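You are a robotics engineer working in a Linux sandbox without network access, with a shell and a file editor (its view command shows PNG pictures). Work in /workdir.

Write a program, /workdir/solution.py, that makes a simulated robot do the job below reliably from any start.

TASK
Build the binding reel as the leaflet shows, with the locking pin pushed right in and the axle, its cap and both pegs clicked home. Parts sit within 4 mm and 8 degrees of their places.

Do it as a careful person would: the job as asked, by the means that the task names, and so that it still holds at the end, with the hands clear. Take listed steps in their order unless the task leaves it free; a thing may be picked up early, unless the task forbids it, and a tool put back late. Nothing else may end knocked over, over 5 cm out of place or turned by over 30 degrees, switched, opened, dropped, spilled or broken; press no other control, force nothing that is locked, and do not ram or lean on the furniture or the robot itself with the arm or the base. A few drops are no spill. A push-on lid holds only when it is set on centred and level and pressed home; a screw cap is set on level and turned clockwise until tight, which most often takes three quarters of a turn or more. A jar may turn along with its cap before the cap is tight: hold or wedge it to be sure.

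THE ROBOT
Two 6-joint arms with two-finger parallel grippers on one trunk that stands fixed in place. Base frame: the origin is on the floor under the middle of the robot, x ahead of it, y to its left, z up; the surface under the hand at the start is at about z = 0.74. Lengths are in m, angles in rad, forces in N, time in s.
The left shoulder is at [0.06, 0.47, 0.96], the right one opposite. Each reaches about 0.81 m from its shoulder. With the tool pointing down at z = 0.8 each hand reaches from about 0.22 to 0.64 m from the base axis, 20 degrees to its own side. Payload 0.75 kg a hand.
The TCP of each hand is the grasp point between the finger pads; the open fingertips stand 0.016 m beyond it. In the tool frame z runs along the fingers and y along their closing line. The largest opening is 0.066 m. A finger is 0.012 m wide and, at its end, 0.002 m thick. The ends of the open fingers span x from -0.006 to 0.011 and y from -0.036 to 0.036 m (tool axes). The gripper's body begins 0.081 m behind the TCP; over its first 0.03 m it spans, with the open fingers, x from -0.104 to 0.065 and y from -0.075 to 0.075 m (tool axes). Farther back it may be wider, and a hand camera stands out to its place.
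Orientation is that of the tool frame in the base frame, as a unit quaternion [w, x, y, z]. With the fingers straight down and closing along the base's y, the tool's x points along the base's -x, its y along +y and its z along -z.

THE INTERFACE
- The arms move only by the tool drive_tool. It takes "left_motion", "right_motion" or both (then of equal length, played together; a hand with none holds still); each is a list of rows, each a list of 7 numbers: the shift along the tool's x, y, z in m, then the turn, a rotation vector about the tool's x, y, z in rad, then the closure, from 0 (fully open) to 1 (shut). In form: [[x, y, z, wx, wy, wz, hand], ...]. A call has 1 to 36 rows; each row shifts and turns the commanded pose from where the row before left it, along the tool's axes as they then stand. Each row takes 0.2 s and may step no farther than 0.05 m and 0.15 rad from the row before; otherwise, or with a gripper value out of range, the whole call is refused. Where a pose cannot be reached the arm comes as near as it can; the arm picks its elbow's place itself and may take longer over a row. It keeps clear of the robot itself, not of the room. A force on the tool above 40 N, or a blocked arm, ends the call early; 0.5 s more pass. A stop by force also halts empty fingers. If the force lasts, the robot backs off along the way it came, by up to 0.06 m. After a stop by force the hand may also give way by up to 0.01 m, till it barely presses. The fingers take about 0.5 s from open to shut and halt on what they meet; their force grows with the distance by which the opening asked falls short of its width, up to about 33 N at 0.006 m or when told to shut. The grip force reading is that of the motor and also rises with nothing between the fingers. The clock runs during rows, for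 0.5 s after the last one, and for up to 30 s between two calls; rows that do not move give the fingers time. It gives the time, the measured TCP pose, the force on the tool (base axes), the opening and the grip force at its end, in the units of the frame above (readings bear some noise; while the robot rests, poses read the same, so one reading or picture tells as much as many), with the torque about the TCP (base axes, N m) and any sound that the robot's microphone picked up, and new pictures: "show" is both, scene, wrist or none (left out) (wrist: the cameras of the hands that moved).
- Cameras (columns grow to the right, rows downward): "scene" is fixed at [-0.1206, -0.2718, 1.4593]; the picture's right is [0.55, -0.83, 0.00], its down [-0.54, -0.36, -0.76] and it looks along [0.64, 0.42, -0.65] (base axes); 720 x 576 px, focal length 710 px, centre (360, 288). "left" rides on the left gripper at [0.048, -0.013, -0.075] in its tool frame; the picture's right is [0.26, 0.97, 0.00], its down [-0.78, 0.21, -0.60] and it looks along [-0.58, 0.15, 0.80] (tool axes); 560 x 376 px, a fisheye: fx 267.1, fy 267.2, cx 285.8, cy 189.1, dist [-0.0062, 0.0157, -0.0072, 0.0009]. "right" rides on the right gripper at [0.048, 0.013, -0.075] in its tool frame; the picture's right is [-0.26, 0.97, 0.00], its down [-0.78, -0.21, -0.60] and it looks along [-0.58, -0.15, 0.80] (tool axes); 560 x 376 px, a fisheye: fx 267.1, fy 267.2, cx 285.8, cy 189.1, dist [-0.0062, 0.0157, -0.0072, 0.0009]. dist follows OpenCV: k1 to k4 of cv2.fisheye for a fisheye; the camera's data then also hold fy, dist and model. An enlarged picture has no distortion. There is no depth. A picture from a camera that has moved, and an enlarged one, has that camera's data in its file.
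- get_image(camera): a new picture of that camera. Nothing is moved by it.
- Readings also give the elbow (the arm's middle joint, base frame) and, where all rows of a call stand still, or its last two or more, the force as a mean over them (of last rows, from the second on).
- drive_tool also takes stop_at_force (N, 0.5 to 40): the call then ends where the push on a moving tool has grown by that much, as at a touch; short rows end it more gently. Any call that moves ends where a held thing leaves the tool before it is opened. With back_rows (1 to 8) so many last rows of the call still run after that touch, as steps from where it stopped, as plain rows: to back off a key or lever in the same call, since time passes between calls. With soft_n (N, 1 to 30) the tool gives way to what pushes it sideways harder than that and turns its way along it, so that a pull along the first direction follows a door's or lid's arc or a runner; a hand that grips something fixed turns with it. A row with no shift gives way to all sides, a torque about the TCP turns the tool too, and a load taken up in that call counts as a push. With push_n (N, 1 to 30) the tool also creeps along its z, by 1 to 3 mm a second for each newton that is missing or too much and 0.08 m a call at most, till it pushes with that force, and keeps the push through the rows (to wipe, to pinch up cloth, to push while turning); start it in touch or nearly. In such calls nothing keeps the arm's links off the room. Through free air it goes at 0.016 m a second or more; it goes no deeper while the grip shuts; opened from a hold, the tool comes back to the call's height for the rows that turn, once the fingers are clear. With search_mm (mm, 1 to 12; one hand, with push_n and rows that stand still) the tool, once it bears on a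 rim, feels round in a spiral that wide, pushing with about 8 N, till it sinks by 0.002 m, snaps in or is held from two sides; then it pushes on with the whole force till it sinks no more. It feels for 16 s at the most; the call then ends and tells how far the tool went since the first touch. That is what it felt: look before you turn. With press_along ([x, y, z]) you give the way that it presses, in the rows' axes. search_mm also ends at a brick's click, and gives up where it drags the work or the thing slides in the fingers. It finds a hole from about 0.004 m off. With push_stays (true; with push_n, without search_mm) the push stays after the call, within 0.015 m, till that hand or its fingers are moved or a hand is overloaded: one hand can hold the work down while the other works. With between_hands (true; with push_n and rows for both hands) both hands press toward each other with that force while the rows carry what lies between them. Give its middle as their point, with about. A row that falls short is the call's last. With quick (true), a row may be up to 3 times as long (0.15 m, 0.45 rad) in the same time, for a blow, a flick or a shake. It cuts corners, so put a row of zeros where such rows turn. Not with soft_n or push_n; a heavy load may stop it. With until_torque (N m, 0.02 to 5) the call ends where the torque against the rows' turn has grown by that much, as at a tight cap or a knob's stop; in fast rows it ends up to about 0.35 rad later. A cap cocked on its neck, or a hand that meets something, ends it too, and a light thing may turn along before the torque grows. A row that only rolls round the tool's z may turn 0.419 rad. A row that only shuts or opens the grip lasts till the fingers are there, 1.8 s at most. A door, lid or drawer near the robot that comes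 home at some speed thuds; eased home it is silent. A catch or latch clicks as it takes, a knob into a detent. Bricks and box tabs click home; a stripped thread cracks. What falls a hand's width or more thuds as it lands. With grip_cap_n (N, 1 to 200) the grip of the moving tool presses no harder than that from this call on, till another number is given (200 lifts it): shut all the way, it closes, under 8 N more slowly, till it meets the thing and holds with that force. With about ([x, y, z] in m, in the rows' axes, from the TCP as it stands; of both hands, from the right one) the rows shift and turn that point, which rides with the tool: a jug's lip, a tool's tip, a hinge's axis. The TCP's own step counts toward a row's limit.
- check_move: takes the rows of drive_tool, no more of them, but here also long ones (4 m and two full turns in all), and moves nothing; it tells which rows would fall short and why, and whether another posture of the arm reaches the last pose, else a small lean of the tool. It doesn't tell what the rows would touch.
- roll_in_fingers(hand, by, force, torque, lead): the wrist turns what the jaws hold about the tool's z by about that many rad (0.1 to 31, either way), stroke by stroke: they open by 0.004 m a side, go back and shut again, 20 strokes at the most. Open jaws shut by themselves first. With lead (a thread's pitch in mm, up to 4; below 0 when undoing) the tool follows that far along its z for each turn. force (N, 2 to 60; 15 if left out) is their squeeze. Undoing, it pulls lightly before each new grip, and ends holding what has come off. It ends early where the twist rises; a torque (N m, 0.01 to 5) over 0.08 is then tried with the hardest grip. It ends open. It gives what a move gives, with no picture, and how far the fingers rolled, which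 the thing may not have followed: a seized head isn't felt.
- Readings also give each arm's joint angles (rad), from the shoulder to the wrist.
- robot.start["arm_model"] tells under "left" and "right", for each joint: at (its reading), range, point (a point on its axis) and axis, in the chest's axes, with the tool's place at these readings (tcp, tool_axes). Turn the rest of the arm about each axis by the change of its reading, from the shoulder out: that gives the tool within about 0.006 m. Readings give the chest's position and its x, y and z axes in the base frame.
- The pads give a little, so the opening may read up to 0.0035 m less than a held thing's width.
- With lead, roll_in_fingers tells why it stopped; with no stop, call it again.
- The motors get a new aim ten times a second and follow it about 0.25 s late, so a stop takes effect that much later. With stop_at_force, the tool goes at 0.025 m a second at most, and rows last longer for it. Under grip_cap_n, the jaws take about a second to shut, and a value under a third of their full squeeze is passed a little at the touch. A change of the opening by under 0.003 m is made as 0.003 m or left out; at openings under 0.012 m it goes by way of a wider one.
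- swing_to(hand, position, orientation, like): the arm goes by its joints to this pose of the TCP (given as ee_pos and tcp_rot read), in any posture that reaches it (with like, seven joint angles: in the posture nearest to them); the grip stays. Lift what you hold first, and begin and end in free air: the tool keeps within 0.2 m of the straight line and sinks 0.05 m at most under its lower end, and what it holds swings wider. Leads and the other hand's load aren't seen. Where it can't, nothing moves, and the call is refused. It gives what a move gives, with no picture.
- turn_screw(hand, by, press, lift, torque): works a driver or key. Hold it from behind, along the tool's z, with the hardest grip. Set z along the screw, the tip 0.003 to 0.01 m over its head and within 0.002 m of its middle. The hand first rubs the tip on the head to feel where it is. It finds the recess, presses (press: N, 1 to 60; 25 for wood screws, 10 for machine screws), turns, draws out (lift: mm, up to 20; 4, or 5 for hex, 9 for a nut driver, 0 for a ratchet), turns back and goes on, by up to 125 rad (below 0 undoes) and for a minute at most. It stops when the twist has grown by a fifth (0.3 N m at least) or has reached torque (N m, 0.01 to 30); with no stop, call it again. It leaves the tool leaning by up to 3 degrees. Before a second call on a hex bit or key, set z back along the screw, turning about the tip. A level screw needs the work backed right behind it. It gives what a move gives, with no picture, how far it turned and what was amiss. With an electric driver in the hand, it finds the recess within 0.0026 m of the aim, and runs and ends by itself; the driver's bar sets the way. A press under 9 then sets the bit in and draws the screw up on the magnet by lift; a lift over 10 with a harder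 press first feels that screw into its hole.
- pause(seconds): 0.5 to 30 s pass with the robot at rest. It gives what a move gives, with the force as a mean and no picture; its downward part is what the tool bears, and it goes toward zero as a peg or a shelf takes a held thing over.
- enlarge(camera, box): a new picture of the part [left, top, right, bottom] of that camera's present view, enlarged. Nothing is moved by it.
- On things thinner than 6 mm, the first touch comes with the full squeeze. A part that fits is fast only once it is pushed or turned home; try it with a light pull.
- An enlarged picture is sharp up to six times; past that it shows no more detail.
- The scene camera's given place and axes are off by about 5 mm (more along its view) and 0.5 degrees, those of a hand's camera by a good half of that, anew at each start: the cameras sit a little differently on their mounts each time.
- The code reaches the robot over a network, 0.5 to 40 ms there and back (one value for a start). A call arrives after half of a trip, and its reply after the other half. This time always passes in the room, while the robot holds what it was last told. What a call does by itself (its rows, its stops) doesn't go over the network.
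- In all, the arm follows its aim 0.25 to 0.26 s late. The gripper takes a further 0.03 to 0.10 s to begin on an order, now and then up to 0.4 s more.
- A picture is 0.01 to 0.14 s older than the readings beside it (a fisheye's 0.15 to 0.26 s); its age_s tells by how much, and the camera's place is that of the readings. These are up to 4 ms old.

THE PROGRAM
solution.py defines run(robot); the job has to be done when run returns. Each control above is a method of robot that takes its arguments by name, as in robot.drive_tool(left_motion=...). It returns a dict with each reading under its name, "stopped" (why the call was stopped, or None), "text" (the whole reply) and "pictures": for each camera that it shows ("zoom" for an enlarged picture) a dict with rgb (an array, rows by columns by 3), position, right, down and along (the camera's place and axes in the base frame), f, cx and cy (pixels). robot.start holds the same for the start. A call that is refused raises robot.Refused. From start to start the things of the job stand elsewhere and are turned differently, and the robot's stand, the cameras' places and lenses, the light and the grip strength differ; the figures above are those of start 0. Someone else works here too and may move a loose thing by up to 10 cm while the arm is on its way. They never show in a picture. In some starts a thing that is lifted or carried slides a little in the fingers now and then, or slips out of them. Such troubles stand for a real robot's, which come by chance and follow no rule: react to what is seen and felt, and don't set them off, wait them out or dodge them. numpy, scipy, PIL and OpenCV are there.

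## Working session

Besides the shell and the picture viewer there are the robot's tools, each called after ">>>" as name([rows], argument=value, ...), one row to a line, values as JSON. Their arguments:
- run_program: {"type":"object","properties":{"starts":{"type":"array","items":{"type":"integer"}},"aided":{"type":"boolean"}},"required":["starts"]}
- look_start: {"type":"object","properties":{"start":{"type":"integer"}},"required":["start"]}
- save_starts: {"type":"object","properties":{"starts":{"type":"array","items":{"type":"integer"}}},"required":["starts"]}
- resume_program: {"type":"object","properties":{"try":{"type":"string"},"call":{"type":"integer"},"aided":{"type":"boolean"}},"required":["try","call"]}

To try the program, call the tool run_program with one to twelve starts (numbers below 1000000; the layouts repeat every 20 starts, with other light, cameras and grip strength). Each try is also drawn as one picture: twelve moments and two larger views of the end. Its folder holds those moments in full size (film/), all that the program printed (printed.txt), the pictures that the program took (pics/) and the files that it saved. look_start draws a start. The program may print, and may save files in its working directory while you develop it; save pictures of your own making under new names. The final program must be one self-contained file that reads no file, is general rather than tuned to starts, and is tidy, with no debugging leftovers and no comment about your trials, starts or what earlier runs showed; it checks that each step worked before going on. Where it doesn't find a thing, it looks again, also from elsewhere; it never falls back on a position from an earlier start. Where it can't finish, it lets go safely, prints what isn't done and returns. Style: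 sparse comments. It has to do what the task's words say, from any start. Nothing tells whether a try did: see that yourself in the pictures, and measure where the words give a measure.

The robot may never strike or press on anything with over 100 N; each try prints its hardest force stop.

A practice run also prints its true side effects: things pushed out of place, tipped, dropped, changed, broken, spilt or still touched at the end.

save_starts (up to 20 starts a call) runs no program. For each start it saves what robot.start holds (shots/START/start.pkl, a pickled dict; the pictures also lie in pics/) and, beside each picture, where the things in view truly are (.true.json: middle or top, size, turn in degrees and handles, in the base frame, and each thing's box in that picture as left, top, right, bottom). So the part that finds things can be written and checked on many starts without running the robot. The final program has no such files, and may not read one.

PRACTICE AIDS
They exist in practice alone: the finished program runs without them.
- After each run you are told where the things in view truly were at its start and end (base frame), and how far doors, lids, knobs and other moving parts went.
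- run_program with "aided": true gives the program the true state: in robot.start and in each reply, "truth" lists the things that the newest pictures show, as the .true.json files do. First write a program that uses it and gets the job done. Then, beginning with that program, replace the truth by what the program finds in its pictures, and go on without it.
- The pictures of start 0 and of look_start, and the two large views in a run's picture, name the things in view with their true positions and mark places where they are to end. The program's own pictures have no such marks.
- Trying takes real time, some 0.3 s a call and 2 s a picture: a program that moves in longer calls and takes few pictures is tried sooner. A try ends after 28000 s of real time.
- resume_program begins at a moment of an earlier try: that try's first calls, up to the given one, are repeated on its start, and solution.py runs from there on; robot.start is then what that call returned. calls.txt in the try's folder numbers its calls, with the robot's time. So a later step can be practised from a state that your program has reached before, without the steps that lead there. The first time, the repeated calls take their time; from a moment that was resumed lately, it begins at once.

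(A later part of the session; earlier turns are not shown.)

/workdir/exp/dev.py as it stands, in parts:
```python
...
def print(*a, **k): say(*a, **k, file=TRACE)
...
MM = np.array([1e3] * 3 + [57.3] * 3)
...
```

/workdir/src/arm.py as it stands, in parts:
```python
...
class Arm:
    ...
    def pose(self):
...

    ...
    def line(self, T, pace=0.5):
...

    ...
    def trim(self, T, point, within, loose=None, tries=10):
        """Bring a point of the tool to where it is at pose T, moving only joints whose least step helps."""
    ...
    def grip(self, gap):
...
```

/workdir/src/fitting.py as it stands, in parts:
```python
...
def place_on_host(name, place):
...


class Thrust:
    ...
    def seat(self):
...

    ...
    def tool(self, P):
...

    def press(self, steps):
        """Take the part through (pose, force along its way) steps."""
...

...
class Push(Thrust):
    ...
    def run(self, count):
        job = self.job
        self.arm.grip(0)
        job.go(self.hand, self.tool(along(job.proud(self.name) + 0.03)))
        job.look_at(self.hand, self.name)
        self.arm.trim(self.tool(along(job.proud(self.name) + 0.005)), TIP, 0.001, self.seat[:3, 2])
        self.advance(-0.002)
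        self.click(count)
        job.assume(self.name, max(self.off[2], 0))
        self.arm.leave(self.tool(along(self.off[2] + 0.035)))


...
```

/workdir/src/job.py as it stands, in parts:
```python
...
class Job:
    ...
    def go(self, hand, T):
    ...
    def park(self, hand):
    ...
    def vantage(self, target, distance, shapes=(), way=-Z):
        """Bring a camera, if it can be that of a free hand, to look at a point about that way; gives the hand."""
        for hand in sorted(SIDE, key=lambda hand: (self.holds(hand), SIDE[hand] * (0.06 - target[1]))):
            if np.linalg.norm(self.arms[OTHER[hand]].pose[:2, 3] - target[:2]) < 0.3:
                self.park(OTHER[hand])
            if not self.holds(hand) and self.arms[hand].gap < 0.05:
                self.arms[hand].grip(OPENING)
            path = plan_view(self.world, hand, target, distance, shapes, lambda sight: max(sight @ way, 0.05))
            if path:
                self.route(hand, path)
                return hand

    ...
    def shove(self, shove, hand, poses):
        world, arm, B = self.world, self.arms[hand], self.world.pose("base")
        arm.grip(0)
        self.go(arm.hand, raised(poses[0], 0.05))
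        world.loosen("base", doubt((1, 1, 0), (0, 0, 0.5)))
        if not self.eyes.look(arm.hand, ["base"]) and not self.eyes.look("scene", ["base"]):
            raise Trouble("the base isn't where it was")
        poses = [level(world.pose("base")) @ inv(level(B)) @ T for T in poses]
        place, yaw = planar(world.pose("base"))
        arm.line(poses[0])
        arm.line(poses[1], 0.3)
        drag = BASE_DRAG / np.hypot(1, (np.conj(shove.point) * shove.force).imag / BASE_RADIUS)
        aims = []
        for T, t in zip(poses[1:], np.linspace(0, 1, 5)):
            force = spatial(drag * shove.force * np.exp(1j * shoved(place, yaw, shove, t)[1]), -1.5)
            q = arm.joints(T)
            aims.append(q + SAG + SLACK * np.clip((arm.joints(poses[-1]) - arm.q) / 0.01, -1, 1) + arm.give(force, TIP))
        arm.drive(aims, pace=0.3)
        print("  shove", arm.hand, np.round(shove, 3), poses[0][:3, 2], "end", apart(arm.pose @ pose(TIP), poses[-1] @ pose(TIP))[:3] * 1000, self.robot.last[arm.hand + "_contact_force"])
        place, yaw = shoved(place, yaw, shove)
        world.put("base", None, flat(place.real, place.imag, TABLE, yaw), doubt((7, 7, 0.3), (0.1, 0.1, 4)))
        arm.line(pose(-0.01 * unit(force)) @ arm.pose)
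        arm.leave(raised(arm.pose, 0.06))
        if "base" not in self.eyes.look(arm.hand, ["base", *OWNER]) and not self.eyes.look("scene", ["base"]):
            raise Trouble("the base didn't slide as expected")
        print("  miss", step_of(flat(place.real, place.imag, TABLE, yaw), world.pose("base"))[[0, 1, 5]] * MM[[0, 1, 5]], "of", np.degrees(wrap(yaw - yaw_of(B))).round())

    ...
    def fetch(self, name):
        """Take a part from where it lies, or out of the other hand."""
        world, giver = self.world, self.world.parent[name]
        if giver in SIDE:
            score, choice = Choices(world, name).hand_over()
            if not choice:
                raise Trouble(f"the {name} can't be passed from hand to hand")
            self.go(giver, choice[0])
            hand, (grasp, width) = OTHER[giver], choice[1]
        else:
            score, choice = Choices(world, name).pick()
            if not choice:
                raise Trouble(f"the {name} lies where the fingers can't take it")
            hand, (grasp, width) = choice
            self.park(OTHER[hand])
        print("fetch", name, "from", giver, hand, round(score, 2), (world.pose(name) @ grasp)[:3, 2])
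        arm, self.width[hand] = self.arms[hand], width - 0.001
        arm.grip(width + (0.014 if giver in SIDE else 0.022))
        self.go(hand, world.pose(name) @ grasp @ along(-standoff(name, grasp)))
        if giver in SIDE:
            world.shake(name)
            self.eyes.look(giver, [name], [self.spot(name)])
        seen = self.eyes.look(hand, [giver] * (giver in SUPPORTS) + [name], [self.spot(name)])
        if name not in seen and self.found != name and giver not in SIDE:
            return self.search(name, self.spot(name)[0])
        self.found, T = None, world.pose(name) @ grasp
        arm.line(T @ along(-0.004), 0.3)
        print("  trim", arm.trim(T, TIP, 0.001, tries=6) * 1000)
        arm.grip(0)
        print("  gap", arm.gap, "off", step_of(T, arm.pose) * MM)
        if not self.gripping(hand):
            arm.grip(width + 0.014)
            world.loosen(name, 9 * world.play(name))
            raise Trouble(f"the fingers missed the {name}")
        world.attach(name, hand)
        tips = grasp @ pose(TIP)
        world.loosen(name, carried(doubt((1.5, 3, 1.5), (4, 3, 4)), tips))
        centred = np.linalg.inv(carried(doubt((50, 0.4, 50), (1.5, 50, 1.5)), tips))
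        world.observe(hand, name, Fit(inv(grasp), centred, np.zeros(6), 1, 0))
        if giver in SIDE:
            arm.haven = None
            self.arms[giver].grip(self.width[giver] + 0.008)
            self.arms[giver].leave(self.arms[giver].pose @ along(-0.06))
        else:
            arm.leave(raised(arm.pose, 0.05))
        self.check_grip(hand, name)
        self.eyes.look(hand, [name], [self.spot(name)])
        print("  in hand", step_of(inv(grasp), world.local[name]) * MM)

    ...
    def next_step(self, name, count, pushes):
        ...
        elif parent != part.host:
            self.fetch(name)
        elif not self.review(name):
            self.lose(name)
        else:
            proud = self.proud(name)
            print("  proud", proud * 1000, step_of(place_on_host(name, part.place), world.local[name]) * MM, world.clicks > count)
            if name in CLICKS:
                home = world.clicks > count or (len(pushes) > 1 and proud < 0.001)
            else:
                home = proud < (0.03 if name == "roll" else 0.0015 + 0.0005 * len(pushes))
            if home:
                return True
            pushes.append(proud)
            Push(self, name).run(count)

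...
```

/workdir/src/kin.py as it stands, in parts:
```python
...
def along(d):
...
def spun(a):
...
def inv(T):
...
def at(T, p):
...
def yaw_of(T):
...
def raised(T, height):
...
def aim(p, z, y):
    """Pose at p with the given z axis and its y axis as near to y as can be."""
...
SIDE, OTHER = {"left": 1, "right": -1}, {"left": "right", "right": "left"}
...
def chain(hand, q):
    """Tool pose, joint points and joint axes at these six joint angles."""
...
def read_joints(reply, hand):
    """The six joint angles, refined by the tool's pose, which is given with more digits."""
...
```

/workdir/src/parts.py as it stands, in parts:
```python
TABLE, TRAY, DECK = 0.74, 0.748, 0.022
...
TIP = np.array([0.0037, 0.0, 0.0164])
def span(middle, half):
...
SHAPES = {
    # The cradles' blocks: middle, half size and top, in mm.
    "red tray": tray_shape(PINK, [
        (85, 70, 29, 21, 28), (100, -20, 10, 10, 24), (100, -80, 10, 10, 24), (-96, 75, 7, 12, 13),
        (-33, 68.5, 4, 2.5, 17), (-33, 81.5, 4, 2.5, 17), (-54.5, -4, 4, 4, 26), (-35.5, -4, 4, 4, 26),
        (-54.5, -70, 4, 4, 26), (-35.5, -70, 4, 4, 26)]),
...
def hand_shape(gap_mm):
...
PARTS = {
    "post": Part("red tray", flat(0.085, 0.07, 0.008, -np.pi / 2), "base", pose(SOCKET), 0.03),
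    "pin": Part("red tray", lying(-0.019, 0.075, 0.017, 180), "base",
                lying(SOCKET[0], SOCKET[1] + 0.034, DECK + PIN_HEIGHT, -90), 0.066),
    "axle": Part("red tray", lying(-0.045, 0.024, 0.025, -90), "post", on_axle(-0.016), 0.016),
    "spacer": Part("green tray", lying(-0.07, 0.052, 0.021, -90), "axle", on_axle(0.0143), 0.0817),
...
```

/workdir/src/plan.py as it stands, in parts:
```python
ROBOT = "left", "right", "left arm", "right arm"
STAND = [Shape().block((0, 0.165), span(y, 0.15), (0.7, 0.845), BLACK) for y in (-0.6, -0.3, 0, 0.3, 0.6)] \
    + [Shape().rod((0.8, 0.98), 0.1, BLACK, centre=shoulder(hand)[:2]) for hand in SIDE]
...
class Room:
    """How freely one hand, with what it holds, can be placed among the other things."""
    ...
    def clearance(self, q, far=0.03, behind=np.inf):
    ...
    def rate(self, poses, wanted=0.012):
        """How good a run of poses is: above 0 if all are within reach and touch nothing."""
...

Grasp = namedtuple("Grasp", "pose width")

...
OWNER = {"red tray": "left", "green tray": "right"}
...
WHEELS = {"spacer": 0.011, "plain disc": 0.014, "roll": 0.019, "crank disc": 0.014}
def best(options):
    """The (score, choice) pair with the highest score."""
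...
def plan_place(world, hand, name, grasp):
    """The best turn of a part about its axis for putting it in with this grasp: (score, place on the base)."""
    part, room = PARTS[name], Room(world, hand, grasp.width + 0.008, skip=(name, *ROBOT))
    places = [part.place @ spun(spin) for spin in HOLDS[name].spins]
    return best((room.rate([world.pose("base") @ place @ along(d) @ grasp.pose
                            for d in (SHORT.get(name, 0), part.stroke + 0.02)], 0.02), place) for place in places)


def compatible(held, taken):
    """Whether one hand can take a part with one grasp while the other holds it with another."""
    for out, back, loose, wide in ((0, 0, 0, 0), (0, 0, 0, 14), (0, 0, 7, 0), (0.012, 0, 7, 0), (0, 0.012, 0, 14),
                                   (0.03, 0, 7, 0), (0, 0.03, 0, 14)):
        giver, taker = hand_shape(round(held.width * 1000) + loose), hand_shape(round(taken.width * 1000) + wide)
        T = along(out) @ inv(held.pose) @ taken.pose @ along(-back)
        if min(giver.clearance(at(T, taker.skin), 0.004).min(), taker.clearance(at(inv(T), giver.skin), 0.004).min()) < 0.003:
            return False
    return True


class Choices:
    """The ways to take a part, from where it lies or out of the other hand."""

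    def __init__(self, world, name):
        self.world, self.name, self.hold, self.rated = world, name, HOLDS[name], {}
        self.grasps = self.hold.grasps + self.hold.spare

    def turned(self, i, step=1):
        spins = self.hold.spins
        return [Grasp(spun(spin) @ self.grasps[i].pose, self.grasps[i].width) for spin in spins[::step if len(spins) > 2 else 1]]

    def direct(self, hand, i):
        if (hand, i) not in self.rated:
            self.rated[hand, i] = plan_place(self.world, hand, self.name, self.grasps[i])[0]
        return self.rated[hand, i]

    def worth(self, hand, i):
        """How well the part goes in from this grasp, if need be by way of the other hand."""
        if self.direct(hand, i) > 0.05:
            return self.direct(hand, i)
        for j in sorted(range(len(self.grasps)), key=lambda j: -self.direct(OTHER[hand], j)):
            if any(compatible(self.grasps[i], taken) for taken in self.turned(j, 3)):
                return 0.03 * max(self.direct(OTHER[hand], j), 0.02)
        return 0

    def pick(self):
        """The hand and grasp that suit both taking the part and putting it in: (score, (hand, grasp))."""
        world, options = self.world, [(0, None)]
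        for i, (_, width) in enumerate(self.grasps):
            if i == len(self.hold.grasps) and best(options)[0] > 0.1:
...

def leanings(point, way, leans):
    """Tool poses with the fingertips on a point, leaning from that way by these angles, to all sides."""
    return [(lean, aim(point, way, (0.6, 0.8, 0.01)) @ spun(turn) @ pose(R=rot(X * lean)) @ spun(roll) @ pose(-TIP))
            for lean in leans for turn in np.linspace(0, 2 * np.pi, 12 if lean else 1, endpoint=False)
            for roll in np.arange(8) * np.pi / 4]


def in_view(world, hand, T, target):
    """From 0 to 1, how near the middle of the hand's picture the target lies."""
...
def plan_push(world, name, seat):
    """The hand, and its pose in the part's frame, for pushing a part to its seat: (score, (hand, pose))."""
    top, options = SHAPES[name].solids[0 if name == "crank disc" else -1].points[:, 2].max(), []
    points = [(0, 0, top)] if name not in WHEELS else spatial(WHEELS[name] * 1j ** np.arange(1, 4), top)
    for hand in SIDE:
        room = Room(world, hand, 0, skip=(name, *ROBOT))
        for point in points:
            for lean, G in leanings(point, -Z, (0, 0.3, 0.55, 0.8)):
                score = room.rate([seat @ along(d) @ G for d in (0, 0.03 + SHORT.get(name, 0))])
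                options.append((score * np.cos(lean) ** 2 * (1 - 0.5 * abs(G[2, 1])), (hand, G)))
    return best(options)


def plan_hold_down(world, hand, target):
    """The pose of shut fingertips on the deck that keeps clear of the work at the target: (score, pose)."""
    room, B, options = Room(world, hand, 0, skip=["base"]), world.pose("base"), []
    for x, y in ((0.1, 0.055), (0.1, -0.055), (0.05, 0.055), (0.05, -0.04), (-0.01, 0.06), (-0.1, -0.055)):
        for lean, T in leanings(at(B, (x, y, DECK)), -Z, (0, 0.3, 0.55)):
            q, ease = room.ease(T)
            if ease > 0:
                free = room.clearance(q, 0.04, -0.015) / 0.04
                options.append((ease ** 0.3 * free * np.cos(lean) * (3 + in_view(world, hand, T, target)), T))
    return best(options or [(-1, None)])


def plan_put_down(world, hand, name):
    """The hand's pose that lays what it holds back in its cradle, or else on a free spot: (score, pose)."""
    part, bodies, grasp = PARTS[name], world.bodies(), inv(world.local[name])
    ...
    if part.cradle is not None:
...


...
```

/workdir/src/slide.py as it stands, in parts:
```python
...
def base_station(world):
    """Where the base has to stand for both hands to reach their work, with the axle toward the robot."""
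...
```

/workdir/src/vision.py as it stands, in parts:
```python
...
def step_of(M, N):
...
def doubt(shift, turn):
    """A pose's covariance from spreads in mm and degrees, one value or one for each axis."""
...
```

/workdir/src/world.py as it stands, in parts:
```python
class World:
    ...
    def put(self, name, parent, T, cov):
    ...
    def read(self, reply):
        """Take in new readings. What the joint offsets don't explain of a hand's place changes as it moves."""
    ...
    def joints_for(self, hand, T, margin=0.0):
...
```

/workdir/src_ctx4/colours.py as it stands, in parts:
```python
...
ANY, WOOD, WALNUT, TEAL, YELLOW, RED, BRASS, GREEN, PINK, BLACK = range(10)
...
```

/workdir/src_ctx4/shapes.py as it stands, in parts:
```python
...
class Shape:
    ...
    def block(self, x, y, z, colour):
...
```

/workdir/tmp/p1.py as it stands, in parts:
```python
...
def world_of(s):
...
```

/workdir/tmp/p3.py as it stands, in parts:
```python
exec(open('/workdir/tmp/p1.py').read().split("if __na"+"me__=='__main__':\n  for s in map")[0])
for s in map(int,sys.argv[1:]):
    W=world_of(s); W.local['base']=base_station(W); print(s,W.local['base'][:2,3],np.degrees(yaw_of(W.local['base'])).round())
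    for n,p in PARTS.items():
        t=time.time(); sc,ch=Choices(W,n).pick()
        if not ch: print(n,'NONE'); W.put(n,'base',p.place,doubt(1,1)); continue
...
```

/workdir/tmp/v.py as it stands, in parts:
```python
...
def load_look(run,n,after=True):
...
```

```bash
cd /workdir; awk '/== pin/,/== plain disc/' runs/038_start36/trace.txt | cut -c1-190 | grep -v "trim\|in hand\|gap" | awk 'NR>8' | head -120
```

```text
 #279 l: base 0.96/207 0.1mm 0.2d; post 0.97/47 0.5mm 0.2d; axle 0.82/148 1.2mm 0.9d
  miss [ 1.84 -1.52  1.97] [-0.21  0.79 -0.61] ['scene', 'left']
  press 14.0 0.5 off [-0.38  0.48 12.99] F [ 1.37 -4.93  4.55] 
  press 8.0 1.5 off [ 0.91  2.07 12.09] F [-1.07 -6.63  9.71] 
  press 10.1 2.0 off [-0.9  -2.64  4.48] F [ 1.77  2.62 -2.61] W
 #294 l: base 0.94/195 0.3mm 0.2d; post 0.98/121 0.7mm 1.1d; axle 0.82/143 1.2mm 0.7d
  engaged [-0.87 -1.37  5.  ]
  press 0.0 1.5 off [-0.8   0.49 -0.72] F [-1.95 -5.16  7.24] 
  press -3.7 3 off [-0.21  1.8  -1.05] F [-1.01 -6.45 10.81] 
hold down 0.8054006624147733 [0.05 0.06 0.02] [ 0.31  0.42 -0.85]
   #298 drive_tool ["right hand out of reach, approached as far as the arm can: row 36 (row 36: the arm would meet the robot's body; short by 0.008 m and 0.035 rad)"] 
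Trying again: the right arm fell short.
 #306 l: base 0.95/505 1.1mm 0.5d; post 0.96/325 1.1mm 1.6d; axle 0.87/336 3.1mm 1.9d
 #309 s: base 0.96/509 0.8mm 0.1d; post 0.79/379 0.5mm 0.1d; axle 0.67/106 0.7mm 0.4d
  proud 3.175186635979079 [-0.38 -0.45  3.18 -0.87  1.99 -0.  ] False
push axle left 0.47 [ 0.94 -0.29 -0.15]
 #316 l: base 0.90/324 0.7mm 0.2d; post 0.84/363 2.2mm 0.9d; axle 0.74/120 1.1mm 0.7d
   #318 drive_tool ['stopped in row 2 (left hand): the force on the tool passed its limit at 40 N (the readings are from after the stop); the commanded pose is now the measured one'] stopped
   #323 drive_tool ['stopped in row 2 (left hand): the force on the tool passed its limit at 40 N (the readings are from after the stop); the commanded pose is now the measured one'] stopped
   #328 drive_tool ['stopped in row 4 (left hand): the force on the tool passed its limit at 41 N (the readings are from after the stop); the commanded pose is now the measured one'] stopped
  press 6.8 1.5 off [-11.63   9.3   12.42] F [-5.76 -4.48  6.2 ] 
  press 10.4 2.7 off [-11.13   8.98  12.18] F [-12.63  -3.44   8.77] 
  press 10.2 3.9 off [-11.01   8.47  12.15] F [-11.51  -2.87   8.16] 
  press 10.2 5.1 off [-10.99   8.06  11.77] F [-12.87  -3.16  10.25] 
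hold down 0.35911594920518236 [-0.01  0.06  0.02] [ 0.06  0.52 -0.85]
  holding [0.0, 1.0, 20.6] [ 2.4   0.96  3.33  0.45 -0.52  0.07]
  press 9.1 4 off [-11.02   7.34  10.69] F [-12.29  -2.73  10.84] 
  press 9.2 7 off [-10.91   7.01  10.55] F [-12.82  -2.76  12.03] 
  press 9.0 9 off [ -2.23 -23.43 -13.54] F [-1.51 -0.39  0.28] 
 #346 l: base 0.90/281 9.9mm 0.3d; post 0.87/336 2.2mm 0.7d; axle 0.89/106 3.0mm 2.2d
 #349 s: base 0.98/310 2.4mm 0.3d; post 0.95/241 0.6mm 0.6d; axle 0.40/25 1.3mm 1.3d; axle 0.61/29 1.3mm 2.6d
  proud 3.7162969070206047 [-0.5  -0.27  3.72 -2.21  3.15  0.02] False
push axle left 0.5 [ 1.   -0.05  0.03]
 #355 l: base 0.87/53 0.4mm 0.2d; post 0.89/227 0.3mm 0.3d; axle 0.41/158 0.9mm 0.2d; axle 0.75/299 2.0mm 5.4d
   #367 drive_tool ['stopped in row 3 (left hand): the arm was blocked (hand on something outside); the commanded pose is now the measured one'] stopped in row 3 (left hand): the arm was blo
  press 4.6 1.5 off [-5.18  5.38 11.11] F [-5.27 -2.27  2.48] 
  press 9.1 2.7 off [-7.    3.57  8.47] F [-5.76  1.72  2.17] 
  press 3.5 1.5 off [-7.43  3.96  5.42] F [-6.24 -1.93  5.34] 
  press 0.4 1.5 off [-7.67  4.92  4.08] F [-9.43 -5.18  8.32] 
  press -0.9 1.5 off [-7.63  5.16  3.92] F [-9.77 -5.91  9.85] 
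  press 1.9 2.7 off [-7.64  5.04  3.82] F [-8.98  1.35  6.71] 
  press 1.8 3.9 off [-7.63  5.2   3.87] F [-9.31 -0.5   7.89] 
  press 1.9 5.1 off [-7.55  5.17  3.81] F [-8.61  0.3   7.87] 
hold down 0.11079958325029494 [-0.01  0.06  0.02] [-0.21  0.48 -0.85]
  holding [-4.2, -5.1, 20.5] [ 2.91  1.5   3.71  0.57  0.01 -0.48]
  press 1.8 4 off [-7.32  4.98  3.34] F [-8.89 -0.33  7.19] 
  press 1.8 7 off [-7.44  5.04  3.07] F [-8.96 -1.3   9.84] 
  press 1.6 9 off [-7.6   4.9   2.68] F [-7.56 -0.02  9.62] 
  press 1.2 11 off [-7.84  4.67  1.82] F [-9.01  0.39 11.76] 
  press 0.3 13 off [-8.14  4.99  1.36] F [-10.    -0.64  15.19] 
  press -0.1 16 off [-8.38  5.02  0.92] F [-8.38 -1.   18.06] 
  press -0.6 19 off [-8.31  4.83  0.43] F [-10.    -1.58  22.55] 
   #387 drive_tool ['stopped in row 3 (left hand): the arm was blocked (hand on something outside); the commanded pose is now the measured one'] stopped in row 3 (left hand): the arm was blo
  press -1.1 22 off [-8.52  5.89  2.24] F [-4.03 -4.16  4.8 ] 
 #394 l: base 0.93/120 0.6mm 0.4d; post 0.91/256 0.6mm 1.2d; axle 0.65/175 0.7mm 2.9d; axle 0.65/172 0.7mm 3.0d
 #397 s: base 1.00/105 0.7mm 0.2d; post -; axle 0.63/34 2.3mm 1.1d; axle 0.67/37 3.7mm 3.3d
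  proud 5.016477731662193 [ 0.4  -0.3   5.02  2.21 -0.61  0.01] False
push axle left 0.51 [ 1.   -0.06  0.02]
 #403 l: base 0.90/181 0.1mm 0.1d; post 0.93/253 0.4mm 0.5d; axle 0.69/180 0.9mm 0.6d
  press 5.1 1.5 off [-5.02  4.34  8.88] F [-16.44   6.09  12.31] 
  press 6.9 2.7 off [-4.98  4.27  8.67] F [-17.83   8.    12.18] 
  press 6.7 3.9 off [-5.01  4.28  8.68] F [-17.45   6.75  13.06] 
  press 6.7 5.1 off [-5.35  4.04  8.03] F [-15.15   7.98  13.82] 
hold down 0.26040307374662525 [-0.01  0.06  0.02] [-0.21  0.48 -0.85]
  holding [-2.6, -4.1, 22.4] [ 1.53  0.42  1.01  0.72 -0.1   0.09]
  press 6.0 4 off [-4.63  3.85  7.46] F [-16.16   6.67  13.58] 
   #426 drive_tool ['stopped in row 3 (left hand): the arm was blocked (hand on the other arm); the commanded pose is now the measured one'] stopped in row 3 (left hand): the arm was blocked
  press 6.0 7 off [-5.05  5.27  9.29] F [-1.46 -2.11  3.01] 
  press 7.8 9 off [-5.37  5.12  7.11] F [-8.12  1.49  8.51] 
  press 5.6 11 off [-5.37  5.42  5.81] F [-8.95  1.82 10.68] 
  press 4.3 13 off [-5.59  5.47  5.33] F [-8.21  1.14 14.34] 
  press 3.8 16 off [-5.65  5.17  4.81] F [-7.83  1.11 15.65] 
  press 3.3 19 off [-5.92  5.3   4.06] F [-9.7   0.79 19.95] 
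  press 2.6 22 off [-7.43  1.59 -2.78] F [-5.33  3.34 16.35] 
 #439 l: base 0.90/126 4.5mm 1.4d; post 0.94/254 2.9mm 1.1d; axle 0.68/176 2.3mm 4.5d
 #442 s: base 0.98/94 1.8mm 0.3d; post -; axle 0.38/20 0.4mm 0.1d; axle 0.38/20 0.5mm 1.4d; axle 0.64/30 5.9mm 3.7d
  proud 7.224465394680603 [ 0.1  -0.14  7.22  2.57  3.12  0.09] False
push axle left 0.51 [ 1.   -0.06  0.01]
 #448 l: base 0.94/216 0.3mm 0.1d; post 0.93/247 0.2mm 0.3d; axle 0.61/181 0.8mm 1.0d; axle 0.62/184 1.1mm 1.8d
  press 4.7 1.5 off [-7.57  1.92  5.11] F [-14.41   6.33  14.31] 
   #461 drive_tool ['stopped in row 2 (left hand): the arm was blocked (hand on something outside); the commanded pose is now the measured one'] stopped in row 2 (left hand): the arm was blo
  press 0.1 1.5 off [-7.59  3.61  6.33] F [-1.02 -1.9   1.61] 
  press 4.3 2.7 off [-7.28  4.8   5.46] F [-6.97 -1.46  6.93] 
  press 3.5 3.9 off [-7.17  4.93  5.37] F [-5.78 -0.1   7.97] 
  press 3.4 5.1 off [-7.09  4.91  5.3 ] F [-6.39 -2.3   7.89] 
hold down 0.1946787769071756 [-0.01  0.06  0.02] [-0.21  0.48 -0.85]
  holding [-4.1, -6.6, 22.3] [ 3.39  1.55  3.55  0.57  0.07 -0.37]
  press 3.2 4 off [-7.22  5.27  4.66] F [-8.17  0.19  7.62] 
  press 3.2 7 off [-7.11  5.36  4.48] F [-8.09  0.62  9.7 ] 
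  press 3.0 9 off [-7.42  5.11  4.09] F [-7.72 -2.01 11.07] 
  press 2.6 11 off [-7.45  5.12  3.76] F [-6.04 -0.76 13.61] 
  press 2.3 13 off [-7.46  5.07  3.55] F [-8.65 -0.38 14.77] 
  press 2.0 16 off [-7.2   5.47  3.31] F [-9.59 -0.42 19.07] 
  press 1.8 19 off [-7.23  5.63  2.99] F [-7.51  0.51 21.44] 
   #477 drive_tool ['stopped in row 3 (left hand): the arm was blocked (hand on something outside); the commanded pose is now the measured one'] stopped in row 3 (left hand): the arm was blo
  press 1.5 22 off [-7.63  5.9   4.54] F [-2.26 -3.29  5.08] 
 #484 l: base 0.94/196 1.0mm 0.3d; post 0.92/257 0.8mm 0.4d; axle 0.72/179 1.4mm 3.9d
 #487 s: base 0.99/101 0.7mm 0.2d; post -; axle 0.40/28 1.3mm 0.3d; axle 0.42/31 1.6mm 1.3d; axle -
  proud 3.708411499268516 [ 0.61  0.07  3.71  2.8  -1.34 -0.  ] False
push axle left 0.52 [ 1.   -0.07  0.  ]
 #493 l: base 0.90/178 0.2mm 0.1d; post 0.92/255 0.4mm 0.3d; axle 0.65/173 0.7mm 0.7d; axle 0.66/211 0.5mm 3.1d
   #505 drive_tool ['stopped in row 3 (left hand): the arm was blocked (hand on something outside); the commanded pose is now the measured one'] stopped in row 3 (left hand): the arm was blo
  press 6.3 1.5 off [-2.72  5.25 11.45] F [-0.8  -0.65  0.84] 
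  press 9.4 2.7 off [-4.02  3.19 10.09] F [-1.81  2.27  1.04] 
  press 5.1 1.5 off [-3.36  5.57  8.37] F [-5.03 -2.76  5.36] 
  press 3.4 1.5 off [-4.01  5.    6.79] F [-4.53 -1.83  4.2 ] 
  press 1.8 1.5 off [-3.68  6.25  6.46] F [-5.25 -3.39  8.01] 
  press 4.5 2.7 off [-3.72  6.1   6.45] F [-4.83  3.8   4.43] 
  press 4.4 3.9 off [-3.86  5.78  6.45] F [-3.83  0.42  4.96] 
  press 4.5 5.1 off [-3.91  5.41  6.15] F [-5.44  0.83  6.52] 
hold down 0.21957706264130372 [-0.01  0.06  0.02] [-0.21  0.48 -0.85]
  holding [2.6, 0.2, 24.0] [ 2.14  0.11  1.25  0.5   0.06 -0.18]
  press 3.8 4 off [-3.82  4.68  5.28] F [-6.24  0.93  6.51] 
  press 3.8 7 off [-3.75  5.08  5.23] F [-4.05  1.15  6.81] 
  press 3.7 9 off [-3.76  5.06  5.16] F [-4.26  2.31  9.24] 
  press 3.7 11 off [-3.79  4.99  4.99] F [-3.57  1.72 10.89] 
  press 3.5 13 off [-3.81  4.99  4.77] F [-4.49  0.83 14.15] 
  press 3.3 16 off [-3.88  5.08  4.52] F [-5.73 -1.61 19.81] 
  press 3.0 19 off [-3.87  5.03  4.5 ] F [-3.22  1.62 18.61] 
   #526 drive_tool ['stopped in row 3 (left hand): the arm was blocked (hand on the other arm); the commanded pose is now the measured one'] stopped in row 3 (left hand): the arm was blocked
```

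```bash
cd /workdir; cat > tmp/t2.py <<'EOF'
exec(open('/workdir/tmp/v.py').read().split("if __na"+"me__")[0])
import re
for run in sorted(glob.glob('/workdir/runs/03[78]*')):
    for n,name,kw,r in pickle.load(open(run+'/log.pkl','rb')):
        if 'out of reach' in r['text']:
            h='left' if 'left_motion' in kw else 'right'; q=read_joints(r,h); T,P,A=chain(h,q)
            print(run[-11:],n,[l for l in r['text'].split('\n') if 'out of reach' in l][0][50:190],'\n    q',q,'tcp',T[:3,3],'wrist',P[3],'elbow',P[2],'x',T[:3,0],'z',T[:3,2])
EOF
python3 tmp/t2.py; tail -12 runs/038_start32/trace.txt | cut -c1-200; ls runs/038_start32/looks | tail -4; rm -f tmp/a.png; python3 tmp/v.py 038_start32 700 $(grep -m2 "find . bar" runs/038_start32/trace.txt | tail -1 | awk '{print substr($1,2)}'):0
```

```text
038_start25 92 rm can: row 8 (row 8: the arm would meet the other arm; short by 0.007 m and 0.0 rad) 
    q [ 0.94  0.83  1.35 -0.33  0.67 -2.55] tcp [0.43 0.03 0.76] wrist [0.36 0.06 0.95] elbow [0.21 0.26 1.12] x [ 0.77 -0.52  0.36] z [ 0.34 -0.13 -0.93]
038_start30 77 rm can: row 2 (row 2: the arm would meet the robot's body; short by 0.011 m and 0.0 rad) 
    q [ 0.85  0.26  2.51 -0.64  0.83  1.51] tcp [0.25 0.39 0.79] wrist [0.22 0.29 0.96] elbow [0.15 0.37 1.24] x [-0.98 -0.06 -0.19] z [ 0.13  0.51 -0.85]
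038_start36 298 arm can: row 36 (row 36: the arm would meet the robot's body; short by 0.008 m and 0.035 rad) 
    q [ 1.15  0.71  1.56 -0.22  0.49 -2.1 ] tcp [0.3  0.02 0.77] wrist [ 0.25 -0.04  0.95] elbow [ 0.16 -0.25  1.15] x [0.92 0.23 0.32] z [ 0.25  0.3  -0.92]
  press -3.0 3 off [ 0.77 -0.06 -0.15] F [-5.1  -2.57 12.71] 
 #828 l: base 0.92/355 0.8mm 0.2d; second peg 0.82/322 2.2mm 1.9d
 #831 s: base 0.99/149 0.4mm 0.0d; second peg -
  proud 1.3550617353926733 [ 0.21 -0.38  1.36  1.24  0.12 -0.  ] True
  TRUE second peg age 0 [ 0.66 -0.34  0.  ] tilt 1 base [0.445, 0.203, 0.766] -176.0
== second peg call 831 t 1157.9 real 2087 cpu 176
Trying again: the bar lies where the fingers can't take it.
Trying again: the bar lies where the fingers can't take it.
  TRUE bar age 0 [ -76.79 -289.83  -43.95] tilt 0 base [0.445, 0.203, 0.766] -176.0
== bar call 836 t 1164.8 real 2097 cpu 179
Giving up: the bar lies where the fingers can't take it. Not in place: bar.
== end call 840 t 1179.5 real 2112 cpu 180
0828.after
0828.pkl
0831.after
0831.pkl
```

View /workdir/tmp/a.png

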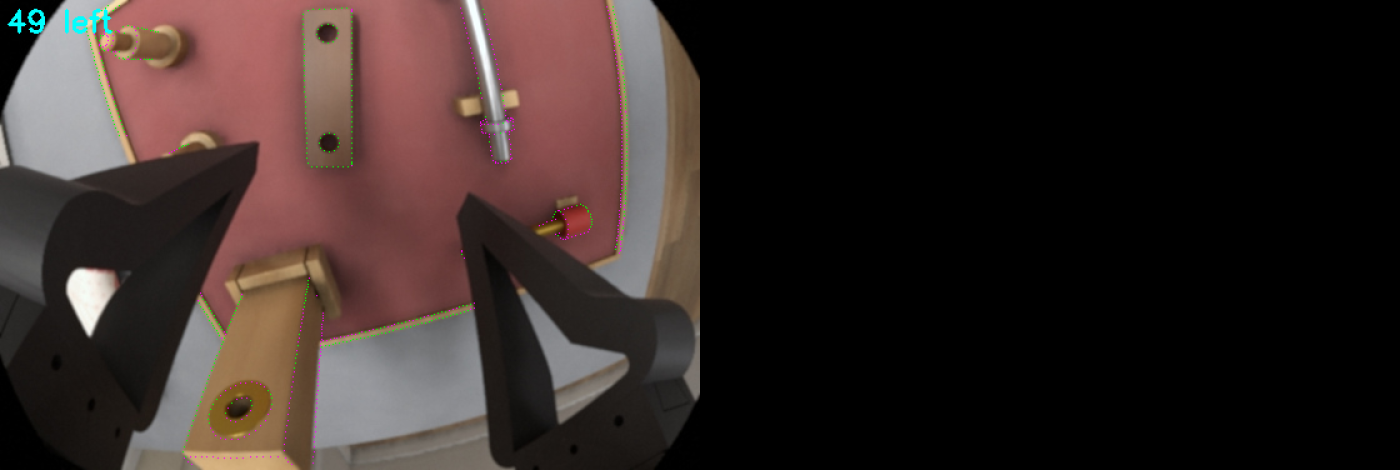

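```bash
cd /workdir; cat > tmp/t3.py <<'EOF'
exec(open('/workdir/tmp/v.py').read().split("if __na"+"me__")[0])
cam,W,pics=load_look('038_start32',831)
for n in PARTS: print(n,W.parent[n],step_of(place_on_host(n,PARTS[n].place),W.local[n])*MM if W.parent[n]==PARTS[n].host else W.pose(n)[:3,3], end='; ')
print()
C=Choices(W,'bar')
for i,g in enumerate(C.grasps):
    room=Room(W,'left',g.width+.016,skip=('bar',*ROBOT))
    print(i,'direct %.2f %.2f'%(C.direct('left',i),C.direct('right',i)),[round(room.rate([T,T@along(-.04),raised(T,.05)],.008),2) for T in [W.pose('bar')@t.pose for t in C.turned(i)]])
print(W.pose('bar'), W.pose('red tray'))
EOF
grep -n "MM" tmp/lib.py | head -2; python3 tmp/t3.py
```

```text
Traceback (most recent call last):
  File "/workdir/tmp/t3.py", line 3, in <module>
    for n in PARTS: print(n,W.parent[n],step_of(place_on_host(n,PARTS[n].place),W.local[n])*MM if W.parent[n]==PARTS[n].host else W.pose(n)[:3,3], end='; ')
                                                                                            ^^
NameError: name 'MM' is not defined
```

```bash
cd /workdir; echo 'MM = np.array([1e3] * 3 + [57.3] * 3)' >> tmp/lib.py; python3 tmp/t3.py
```

```text
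post base [-0.25  0.73 -0.54  0.16  1.18 -0.1 ]; pin base [-0.04  0.06  0.76 -0.58 -0.7  -0.  ]; axle post [-0.58 -0.32  0.65 -0.27  0.17  0.02]; spacer axle [ 0.29 -0.21  0.06  0.27  0.15  0.  ]; plain disc axle [ 0.43 -0.11  0.21  2.89 -0.66 -0.  ]; roll axle [-0.01 -0.02 -0.02  0.05 -0.03  0.  ]; crank disc axle [ 0.5   0.29  0.35 -1.35 -0.82 -0.01]; cap axle [-0.02 -0.05 -0.7  -0.11  0.19  0.  ]; first peg base [-0.05  0.06  0.15  0.29  0.51  0.  ]; second peg base [ 0.21 -0.38  1.36  1.24  0.12 -0.  ]; bar None [0.53 0.56 0.75]; 
0 direct 0.22 -1.00 [np.float64(-0.0), np.float64(-0.01)]
1 direct 0.30 -1.00 [np.float64(-0.0), np.float64(-0.01)]
2 direct 0.29 -1.00 [np.float64(-0.01), np.float64(-0.01)]
3 direct 0.31 -1.00 [np.float64(-0.01), np.float64(-0.01)]
4 direct 0.46 -1.00 [np.float64(-0.01), -1.0]
5 direct 0.44 -1.00 [np.float64(-0.01), -1.0]
6 direct -0.02 -1.00 [np.float64(0.38), np.float64(0.39)]
7 direct -0.02 -1.00 [np.float64(0.39), np.float64(0.38)]
8 direct -0.02 -1.00 [np.float64(-0.01), np.float64(-0.01)]
9 direct -0.02 -1.00 [np.float64(-0.01), np.float64(-0.01)]
10 direct -0.09 -1.00 [-1.0, np.float64(-0.77)]
11 direct -0.09 -1.00 [-1.0, np.float64(-0.77)]
12 direct -0.09 -1.00 [np.float64(-0.77), -1.0]
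13 direct -0.09 -1.00 [np.float64(-0.77), -1.0]
[[ 0.27 -0.96  0.03  0.53]
 [ 0.96  0.27  0.    0.56]
 [-0.01  0.02  1.    0.75]
 [ 0.    0.    0.    1.  ]] [[ 1.    0.01 -0.    0.5 ]
 [-0.01  1.    0.    0.59]
 [ 0.   -0.    1.    0.74]
 [ 0.    0.    0.    1.  ]]
```

```bash
cd /workdir; cp -r src src_ctx6; cat > tmp/ed.py <<'EOF'
def sub(path, old, new, n=1):
    s = open(path).read()
    assert s.count(old) >= 1, (path, old)
    open(path, "w").write(s.replace(old, new, n))
def between(path, a, b, new):
    s = open(path).read(); i = s.index(a); j = s.index(b, i) if b else len(s)
    open(path, "w").write(s[:i] + new + s[j:])
EOF
python3 - <<'EOF'
exec(open('tmp/ed.py').read())
P="src/plan.py"
sub(P,"block((0, 0.165), span(y, 0.15), (0.7, 0.845), BLACK)","block((0, 0.176), span(y, 0.15), (0.7, 0.856), BLACK)")
between(P,'Grasp = namedtuple','OWNER = ','''# The hand's pose on a part, the width held, and how much wider the fingers open to take it.
Grasp = namedtuple("Grasp", "pose width slack", defaults=[0.018])
SNUG = 0.005


def grasps(point, straight, toward, closing, tilts, depth, width, slack=0.018):
    """Grasps that pinch `point` that deep behind the fingertips, at each tilt and either way round."""
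    return [Grasp(aim(point, np.cos(t) * straight + np.sin(t) * toward, k * closing) @ pose(Z * depth - TIP), width, slack)
            for t in np.radians(tilts) for k in (1, -1)]


def across(height, tilts, depth, width, side=X, closing=Y):
    """Spare grasps from one side at a height of the part, leaning toward its foot or, below 0, toward its head."""
    return grasps((0, 0, height), side, -Z, closing, tilts, depth, width, 0.012)


def by_bore(radius, half):
    """Grasps for a wheel that lies flat, with one fingertip in its bore and the other on its rim."""
    return [grasp for face in (1, -1) for grasp in
            grasps((-radius / 2 - 0.002, 0, face * half), -face * Z, Y, X, (0,), 0.0035, radius - 0.001, SNUG)]


ANY_SPIN = np.radians(np.arange(-180, 180, 10))
# In the part's frame: how it is best taken, how else if it lies awkwardly, and how it may be turned about its z.
Hold = namedtuple("Hold", "grasps spare spins")
PEG_HOLD = Hold(grasps((0, 0, 0.033), -Z, X, Y, (25, 40), 0.006, 0.014),
                across(0.035, (38, 0), 0.003, 0.014) + across(0.018, (0, -30, -60), 0.003, 0.014), ANY_SPIN)
HOLDS = {
    "post": Hold(grasps((0, 0, 0.07), -Z, Y, X, (15, 25, 35), 0.01, 0.024),
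                 [grasp for side, closing, width in ((Y, X, 0.024), (X, Y, 0.04)) for k in (1, -1)
                  for grasp in across(0.085, (65, 40, 0), 0.005, width, k * side, closing)
                  + across(0.035, (0, -35), 0.005, width, k * side, closing)], [0]),
    "pin": Hold(grasps((0, 0, 0.042), X, -Z, Y, (28, 35), 0.004, 0.008),
                across(0.045, (15,), 0.003, 0.008) + across(0.076, (0, 30), 0.004, 0.018)
                + across(0.022, (0, -30), 0.0025, 0.008), ANY_SPIN),
    "axle": Hold(grasps((0, 0, 0.064), X, -Z, Y, (0, 15, 30), 0.008, 0.01),
                 across(0.06, (0, 20), 0.0035, 0.01) + across(0.09, (0, 30), 0.003, 0.01)
                 + across(0.032, (0, -30), 0.0035, 0.01), ANY_SPIN),
    "spacer": Hold(grasps((0, 0, 0), X, -Z, Y, (0, 20, 40), 0.003, 0.026),
                   across(0.002, (0, 55, 90), 0.003, 0.026) + across(-0.002, (-40,), 0.003, 0.026), ANY_SPIN),
    "plain disc": Hold(grasps((-0.033, 0, 0), X, Y, Z, (0,), 0, 0.008), by_bore(0.055, 0.004), ANY_SPIN),
    "roll": Hold(grasps((-0.025, 0, 0), X, Y, Z, (0,), 0, 0.032), by_bore(0.0377, 0.016), ANY_SPIN),
    "crank disc": Hold(grasps((-0.041, 0, 0), X, Y, Z, (0,), 0, 0.008), by_bore(0.055, 0.004), ANY_SPIN),
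    "cap": Hold(grasps((0, 0, 0.01), X, -Z, Y, (0, 20, 40), 0.003, 0.027),
                across(0.012, (0, 55, 90), 0.003, 0.027) + across(0.006, (-30, -60, -90), 0.003, 0.027), ANY_SPIN),
    "first peg": PEG_HOLD,
    "second peg": PEG_HOLD,
    "bar": Hold(grasps((-0.028, 0, 0.007), -Z, X, Y, (25, 33, 40), 0.003, 0.022),
                grasps((-0.028, 0, 0.007), -Z, X, Y, (0,), 0.003, 0.022, 0.012)
                + grasps((-0.024, 0.003, 0.006), -Y, X, Z, (0, 35), 0.004, 0.012, 0.012)
                + grasps((-0.024, -0.003, 0.006), Y, X, Z, (0, 35), 0.004, 0.012, 0.012), [0, np.pi]),
}
''')
between(P,'def compatible','def leanings','''def compatible(held, taken):
    """Whether one hand can take a part with one grasp while the other holds it with another."""
    for out, back, loose, wide in ((0, 0, 0, 0), (0, 0, 0, 12), (0, 0, 7, 0), (0.012, 0, 7, 0), (0, 0.012, 0, 12),
                                   (0.03, 0, 7, 0), (0, 0.03, 0, 12)):
        giver, taker = hand_shape(round(held.width * 1000) + loose), hand_shape(round(taken.width * 1000) + wide)
        T = along(out) @ inv(held.pose) @ taken.pose @ along(-back)
        if giver.clearance(at(T, taker.skin), 0.004).min() < 0.003 or taker.clearance(at(inv(T), giver.skin), 0.004).min() < 0.003:
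            return False
    return taken.slack > SNUG


def turned(name, grasp, step=1):
    spins = HOLDS[name].spins
    return [grasp._replace(pose=spun(spin) @ grasp.pose) for spin in spins[::step if len(spins) > 2 else 1]]


@lru_cache(None)
def passes_to(name, i, j):
    every = HOLDS[name].grasps + HOLDS[name].spare
    return any(compatible(every[i], taken) for taken in turned(name, every[j], 3))


class Choices:
    """The ways to take a part, from where it lies or out of the other hand."""

    def __init__(self, world, name):
        self.world, self.name, self.rated = world, name, {}
        self.grasps = HOLDS[name].grasps + HOLDS[name].spare

    def worth(self, hand, i, passes=2):
        """How well the part goes in from this grasp, if need be after so many passes from hand to hand."""
        if (hand, i, passes) not in self.rated:
            if not passes:
                worth = plan_place(self.world, hand, self.name, self.grasps[i])[0]
            elif (worth := self.worth(hand, i, 0)) < 0.05:
                onward = sorted(((self.worth(OTHER[hand], j, passes - 1), j) for j in range(len(self.grasps))), reverse=True)
                worth = max(worth, next((0.05 * then for then, j in onward if then > 0 and passes_to(self.name, i, j)), 0))
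            self.rated[hand, i, passes] = worth
        return self.rated[hand, i, passes]

    def pick(self, T):
        """The hand and grasp that suit both taking the part at pose T and putting it in: (score, (hand, grasp))."""
        world, options = self.world, [(0, None)]
        for i, (_, width, slack) in enumerate(self.grasps):
            if i == len(HOLDS[self.name].grasps) and best(options)[0] > 0.1:
                break
            poses = [(raised(T @ grasp.pose, 0.0015), grasp) for grasp in turned(self.name, self.grasps[i])]
            for hand in SIDE:
                shut, wide = (Room(world, hand, gap, skip=(self.name, *ROBOT)) for gap in (width, width + slack))
                score, grasp = best([(0, None)] + [
                    (min(wide.rate([G, G @ along(-0.04)], 0.008), shut.rate([G, raised(G, 0.05)], 0.004)) * (2 - G[2, 2]) / 3, grasp)
                    for G, grasp in poses if G[2, 2] < -0.4 and shut.rate([G]) > 0])
                score *= 1.3 if hand == OWNER[PARTS[self.name].tray] else 1
                if score > best(options)[0]:
                    options.append((score * self.worth(hand, i), (hand, grasp)))
        return best(options)

    def hand_over(self):
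        """Where the hand that has the part offers it, and the other hand's grasp: (score, (pose, grasp))."""
        world, giver, options = self.world, self.world.parent[self.name], [(0, None)]
        taker, held = OTHER[giver], Grasp(inv(world.local[self.name]), world.gap[giver])
        rooms = {hand: Room(world, hand, skip=(self.name, *ROBOT)) for hand in SIDE}
        offers = [(rooms[giver].rate([T], 0.03), T) for point in ((0.37, 0, 0.92), (0.37, 0.05, 1.0))
                  for _, T in leanings(point, (0.3, -SIDE[giver], -0.6), (0, 0.45, 0.9))]
        for i in sorted(range(len(self.grasps)), key=lambda i: -self.worth(taker, i)):
            for grasp in turned(self.name, self.grasps[i], 3):
                if 0.6 * self.worth(taker, i) > best(options)[0] and compatible(held, grasp):
                    reaches = [(score, T, T @ inv(held.pose) @ grasp.pose) for score, T in offers if score > 0.4]
                    options += [(self.worth(taker, i) * score * rooms[taker].rate([N, N @ along(-0.06)], 0.03), (T, grasp))
                                for score, T, N in reaches if (N[1, 2] - T[1, 2]) * SIDE[giver] > 0.7]
        return best(options)


''')
sub(P,'''    part, room = PARTS[name], Room(world, hand, grasp.width + 0.008, skip=(name, *ROBOT))
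''','''    part, room = PARTS[name], Room(world, hand, grasp.width + 0.008, skip=(name, *ROBOT))
    if name in WHEELS and grasp.width > 0.034:
        return 0, None
''')
sub(P,'''    top, options = SHAPES[name].solids[0 if name == "crank disc" else -1].points[:, 2].max(), []
''','''    top, options = (SHAPES[name].solids[0].points if name in WHEELS else SHAPES[name].corners)[:, 2].max(), []
''')
between(P,'def plan_hold_down','def plan_put_down','''def plan_hold_down(world, hand, target):
    """The pose of shut fingertips on the deck that keeps clear of the work at the target: (score, pose)."""
    room, B, options = Room(world, hand, 0, skip=["base"]), world.pose("base"), [(0, None)]
    for x in (0.11, 0.07, 0.03, -0.01, -0.04):
        for y in (0.068, 0.03, -0.025, -0.068):
            for lean, T in leanings(at(B, (x, y, DECK)), -Z, (0, 0.3, 0.55, 0.75)):
                q, ease = room.ease(T)
                score = max(ease, 0) ** 0.3 * np.cos(lean) * (1 + 2 * x) * (3 + in_view(world, hand, T, target))
                if score > best(options)[0] and SHAPES["base"].clearance(at(inv(B) @ raised(T, 0.012), room.points)).min() > 0.008:
                    options.append((score * room.clearance(q, 0.04, -0.015) / 0.04, T))
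    return best(options)


''')
J="src/job.py"
sub(J,"hand, (grasp, width) = OTHER[giver], choice[1]","hand, (grasp, width, slack) = OTHER[giver], choice[1]")
sub(J,"Choices(world, name).pick()","Choices(world, name).pick(world.pose(name))")
sub(J,"hand, (grasp, width) = choice","hand, (grasp, width, slack) = choice")
sub(J,"arm.grip(width + (0.014 if giver in SIDE else 0.022))","arm.grip(width + (min(slack, 0.014) if giver in SIDE else slack))")
sub(J,'''        arm.line(T @ along(-0.004), 0.3)
        print("  trim", arm.trim(T, TIP, 0.001, tries=6) * 1000)
''','''        if slack == SNUG:
            arm.line(T @ along(-0.008), 0.3)
            print("  trim", arm.trim(T @ along(-0.0055), TIP, 0.0007) * 1000)
            arm.press([(T @ along(-0.002), 0 * Z), (T, 3 * T[:3, 2])], TIP)
        else:
            arm.line(T @ along(-0.004), 0.3)
            print("  trim", arm.trim(T, TIP, 0.001, tries=6) * 1000)
''')
sub(J,'''            arm.grip(width + 0.014)
''','''            arm.grip(max(arm.gap, width) + min(slack, 0.014))
''')
sub(J,"self.arms[giver].grip(self.width[giver] + 0.008)","self.arms[giver].grip(self.width[giver] + (SNUG if name in WHEELS else 0.008))")
sub(J,'''        arm.grip(0)
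        self.go(arm.hand, raised(poses[0], 0.05))''','''        self.park(OTHER[hand])
        arm.grip(0)
        self.go(hand, raised(poses[0], 0.05))''')
sub(J,"(len(pushes) > 1 and proud < 0.001)","(len(pushes) > 2 and proud < 0.001)")
sub("src/fitting.py",'''        self.arm.grip(0)
        job.go(self.hand, self.tool(along(job.proud''','''        job.park(OTHER[self.hand])
        self.arm.grip(0)
        job.go(self.hand, self.tool(along(job.proud''')
EOF
./build.sh; sed -i 's/Choices(W,n).pick()/Choices(W,n).pick(W.pose(n))/' tmp/p1.py tmp/p3.py
cat > tmp/p4.py <<'EOF'
# nominal plans, with hold-down for the grip and for the push
exec(open('/workdir/tmp/p1.py').read().split("if __na"+"me__=='__main__':\n  for s in map")[0])
rest=lambda W,h: W.joints_for(h,aim((0.3,0.47*SIDE[h]-0.05,1.04),-Z,Y))
for s in map(int,sys.argv[1:]):
    W=world_of(s)
    if W is None: print(s,'no tray'); continue
    W.local['base']=base_station(W); print(s,W.local['base'][:2,3],np.degrees(yaw_of(W.local['base'])).round(),end=' '); t=time.time()
    for n,p in PARTS.items():
        for h in SIDE: W.q[h]=rest(W,h)
        sc,ch=Choices(W,n).pick(W.pose(n))
        if not ch: print(n,'NONE',end=' '); W.put(n,'base',p.place,doubt(1,1)); continue
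        h,G=ch; s2,place=plan_place(W,h,n,G)
        print(f'{n[:3]}{h[0].upper()}{sc/max(s2,.01):.1f}/{s2:.1f}',end='')
        W.put(n,'base',p.place,doubt(1,1)); seat=W.pose(n)
        ps,(ph,PG)=plan_push(W,n,seat); print(f' p{ph[0]}{ps:.1f}',end='')
        if n in('axle','cap'):
            for hh,T,gap in ((h,W.pose('base')@place@G.pose,G.width),(ph,seat@PG,0)):
                for k in SIDE: W.q[k]=rest(W,k)
                W.q[hh]=W.joints_for(hh,T); W.gap[hh]=gap; t1=time.time()
                print(' HD%.1f'%plan_hold_down(W,OTHER[hh],seat[:3,3])[0],end=''); W.gap[hh]=.066
        print(end=' | ')
    print('%.0fs'%(time.time()-t),flush=True)
EOF
(python3 tmp/p4.py 0 1 2 3 4 5 6 7 8 9 > tmp/o1 2>&1 &) ; timeout 560 python3 tmp/p4.py 19 16 12 10 11 13 14 15 17 18; cat tmp/o1
```

```text
19 [0.34 0.14] 174.0 posL1.2/1.0 pl1.0 | pinL0.5/0.5 pl0.6 | axlL1.3/1.0 pl0.50 [0.45 0.13] 174.0 posL1.1/0.8 pl0.8 | pinL0.5/0.5 pl0.5 | axlL1.3/1.0 pl0.9Traceback (most recent call last):
  File "/workdir/tmp/p4.py", line 20, in <module>
    print(' HD%.1f'%plan_hold_down(W,OTHER[hh],seat[:3,3])[0],end=''); W.gap[hh]=.066
                    ~~~~~~~~~~~~~~^^^^^^^^^^^^^^^^^^^^^^^^
  File "plan", line 260, in plan_hold_down
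  File "plan", line 237, in in_view
KeyError: 'right camera'Traceback (most recent call last):
  File "/workdir/tmp/p4.py", line 20, in <module>
    print(' HD%.1f'%plan_hold_down(W,OTHER[hh],seat[:3,3])[0],end=''); W.gap[hh]=.066
                    ~~~~~~~~~~~~~~^^^^^^^^^^^^^^^^^^^^^^^^
  File "plan", line 260, in plan_hold_down
  File "plan", line 237, in in_view
KeyError: 'right camera'
```

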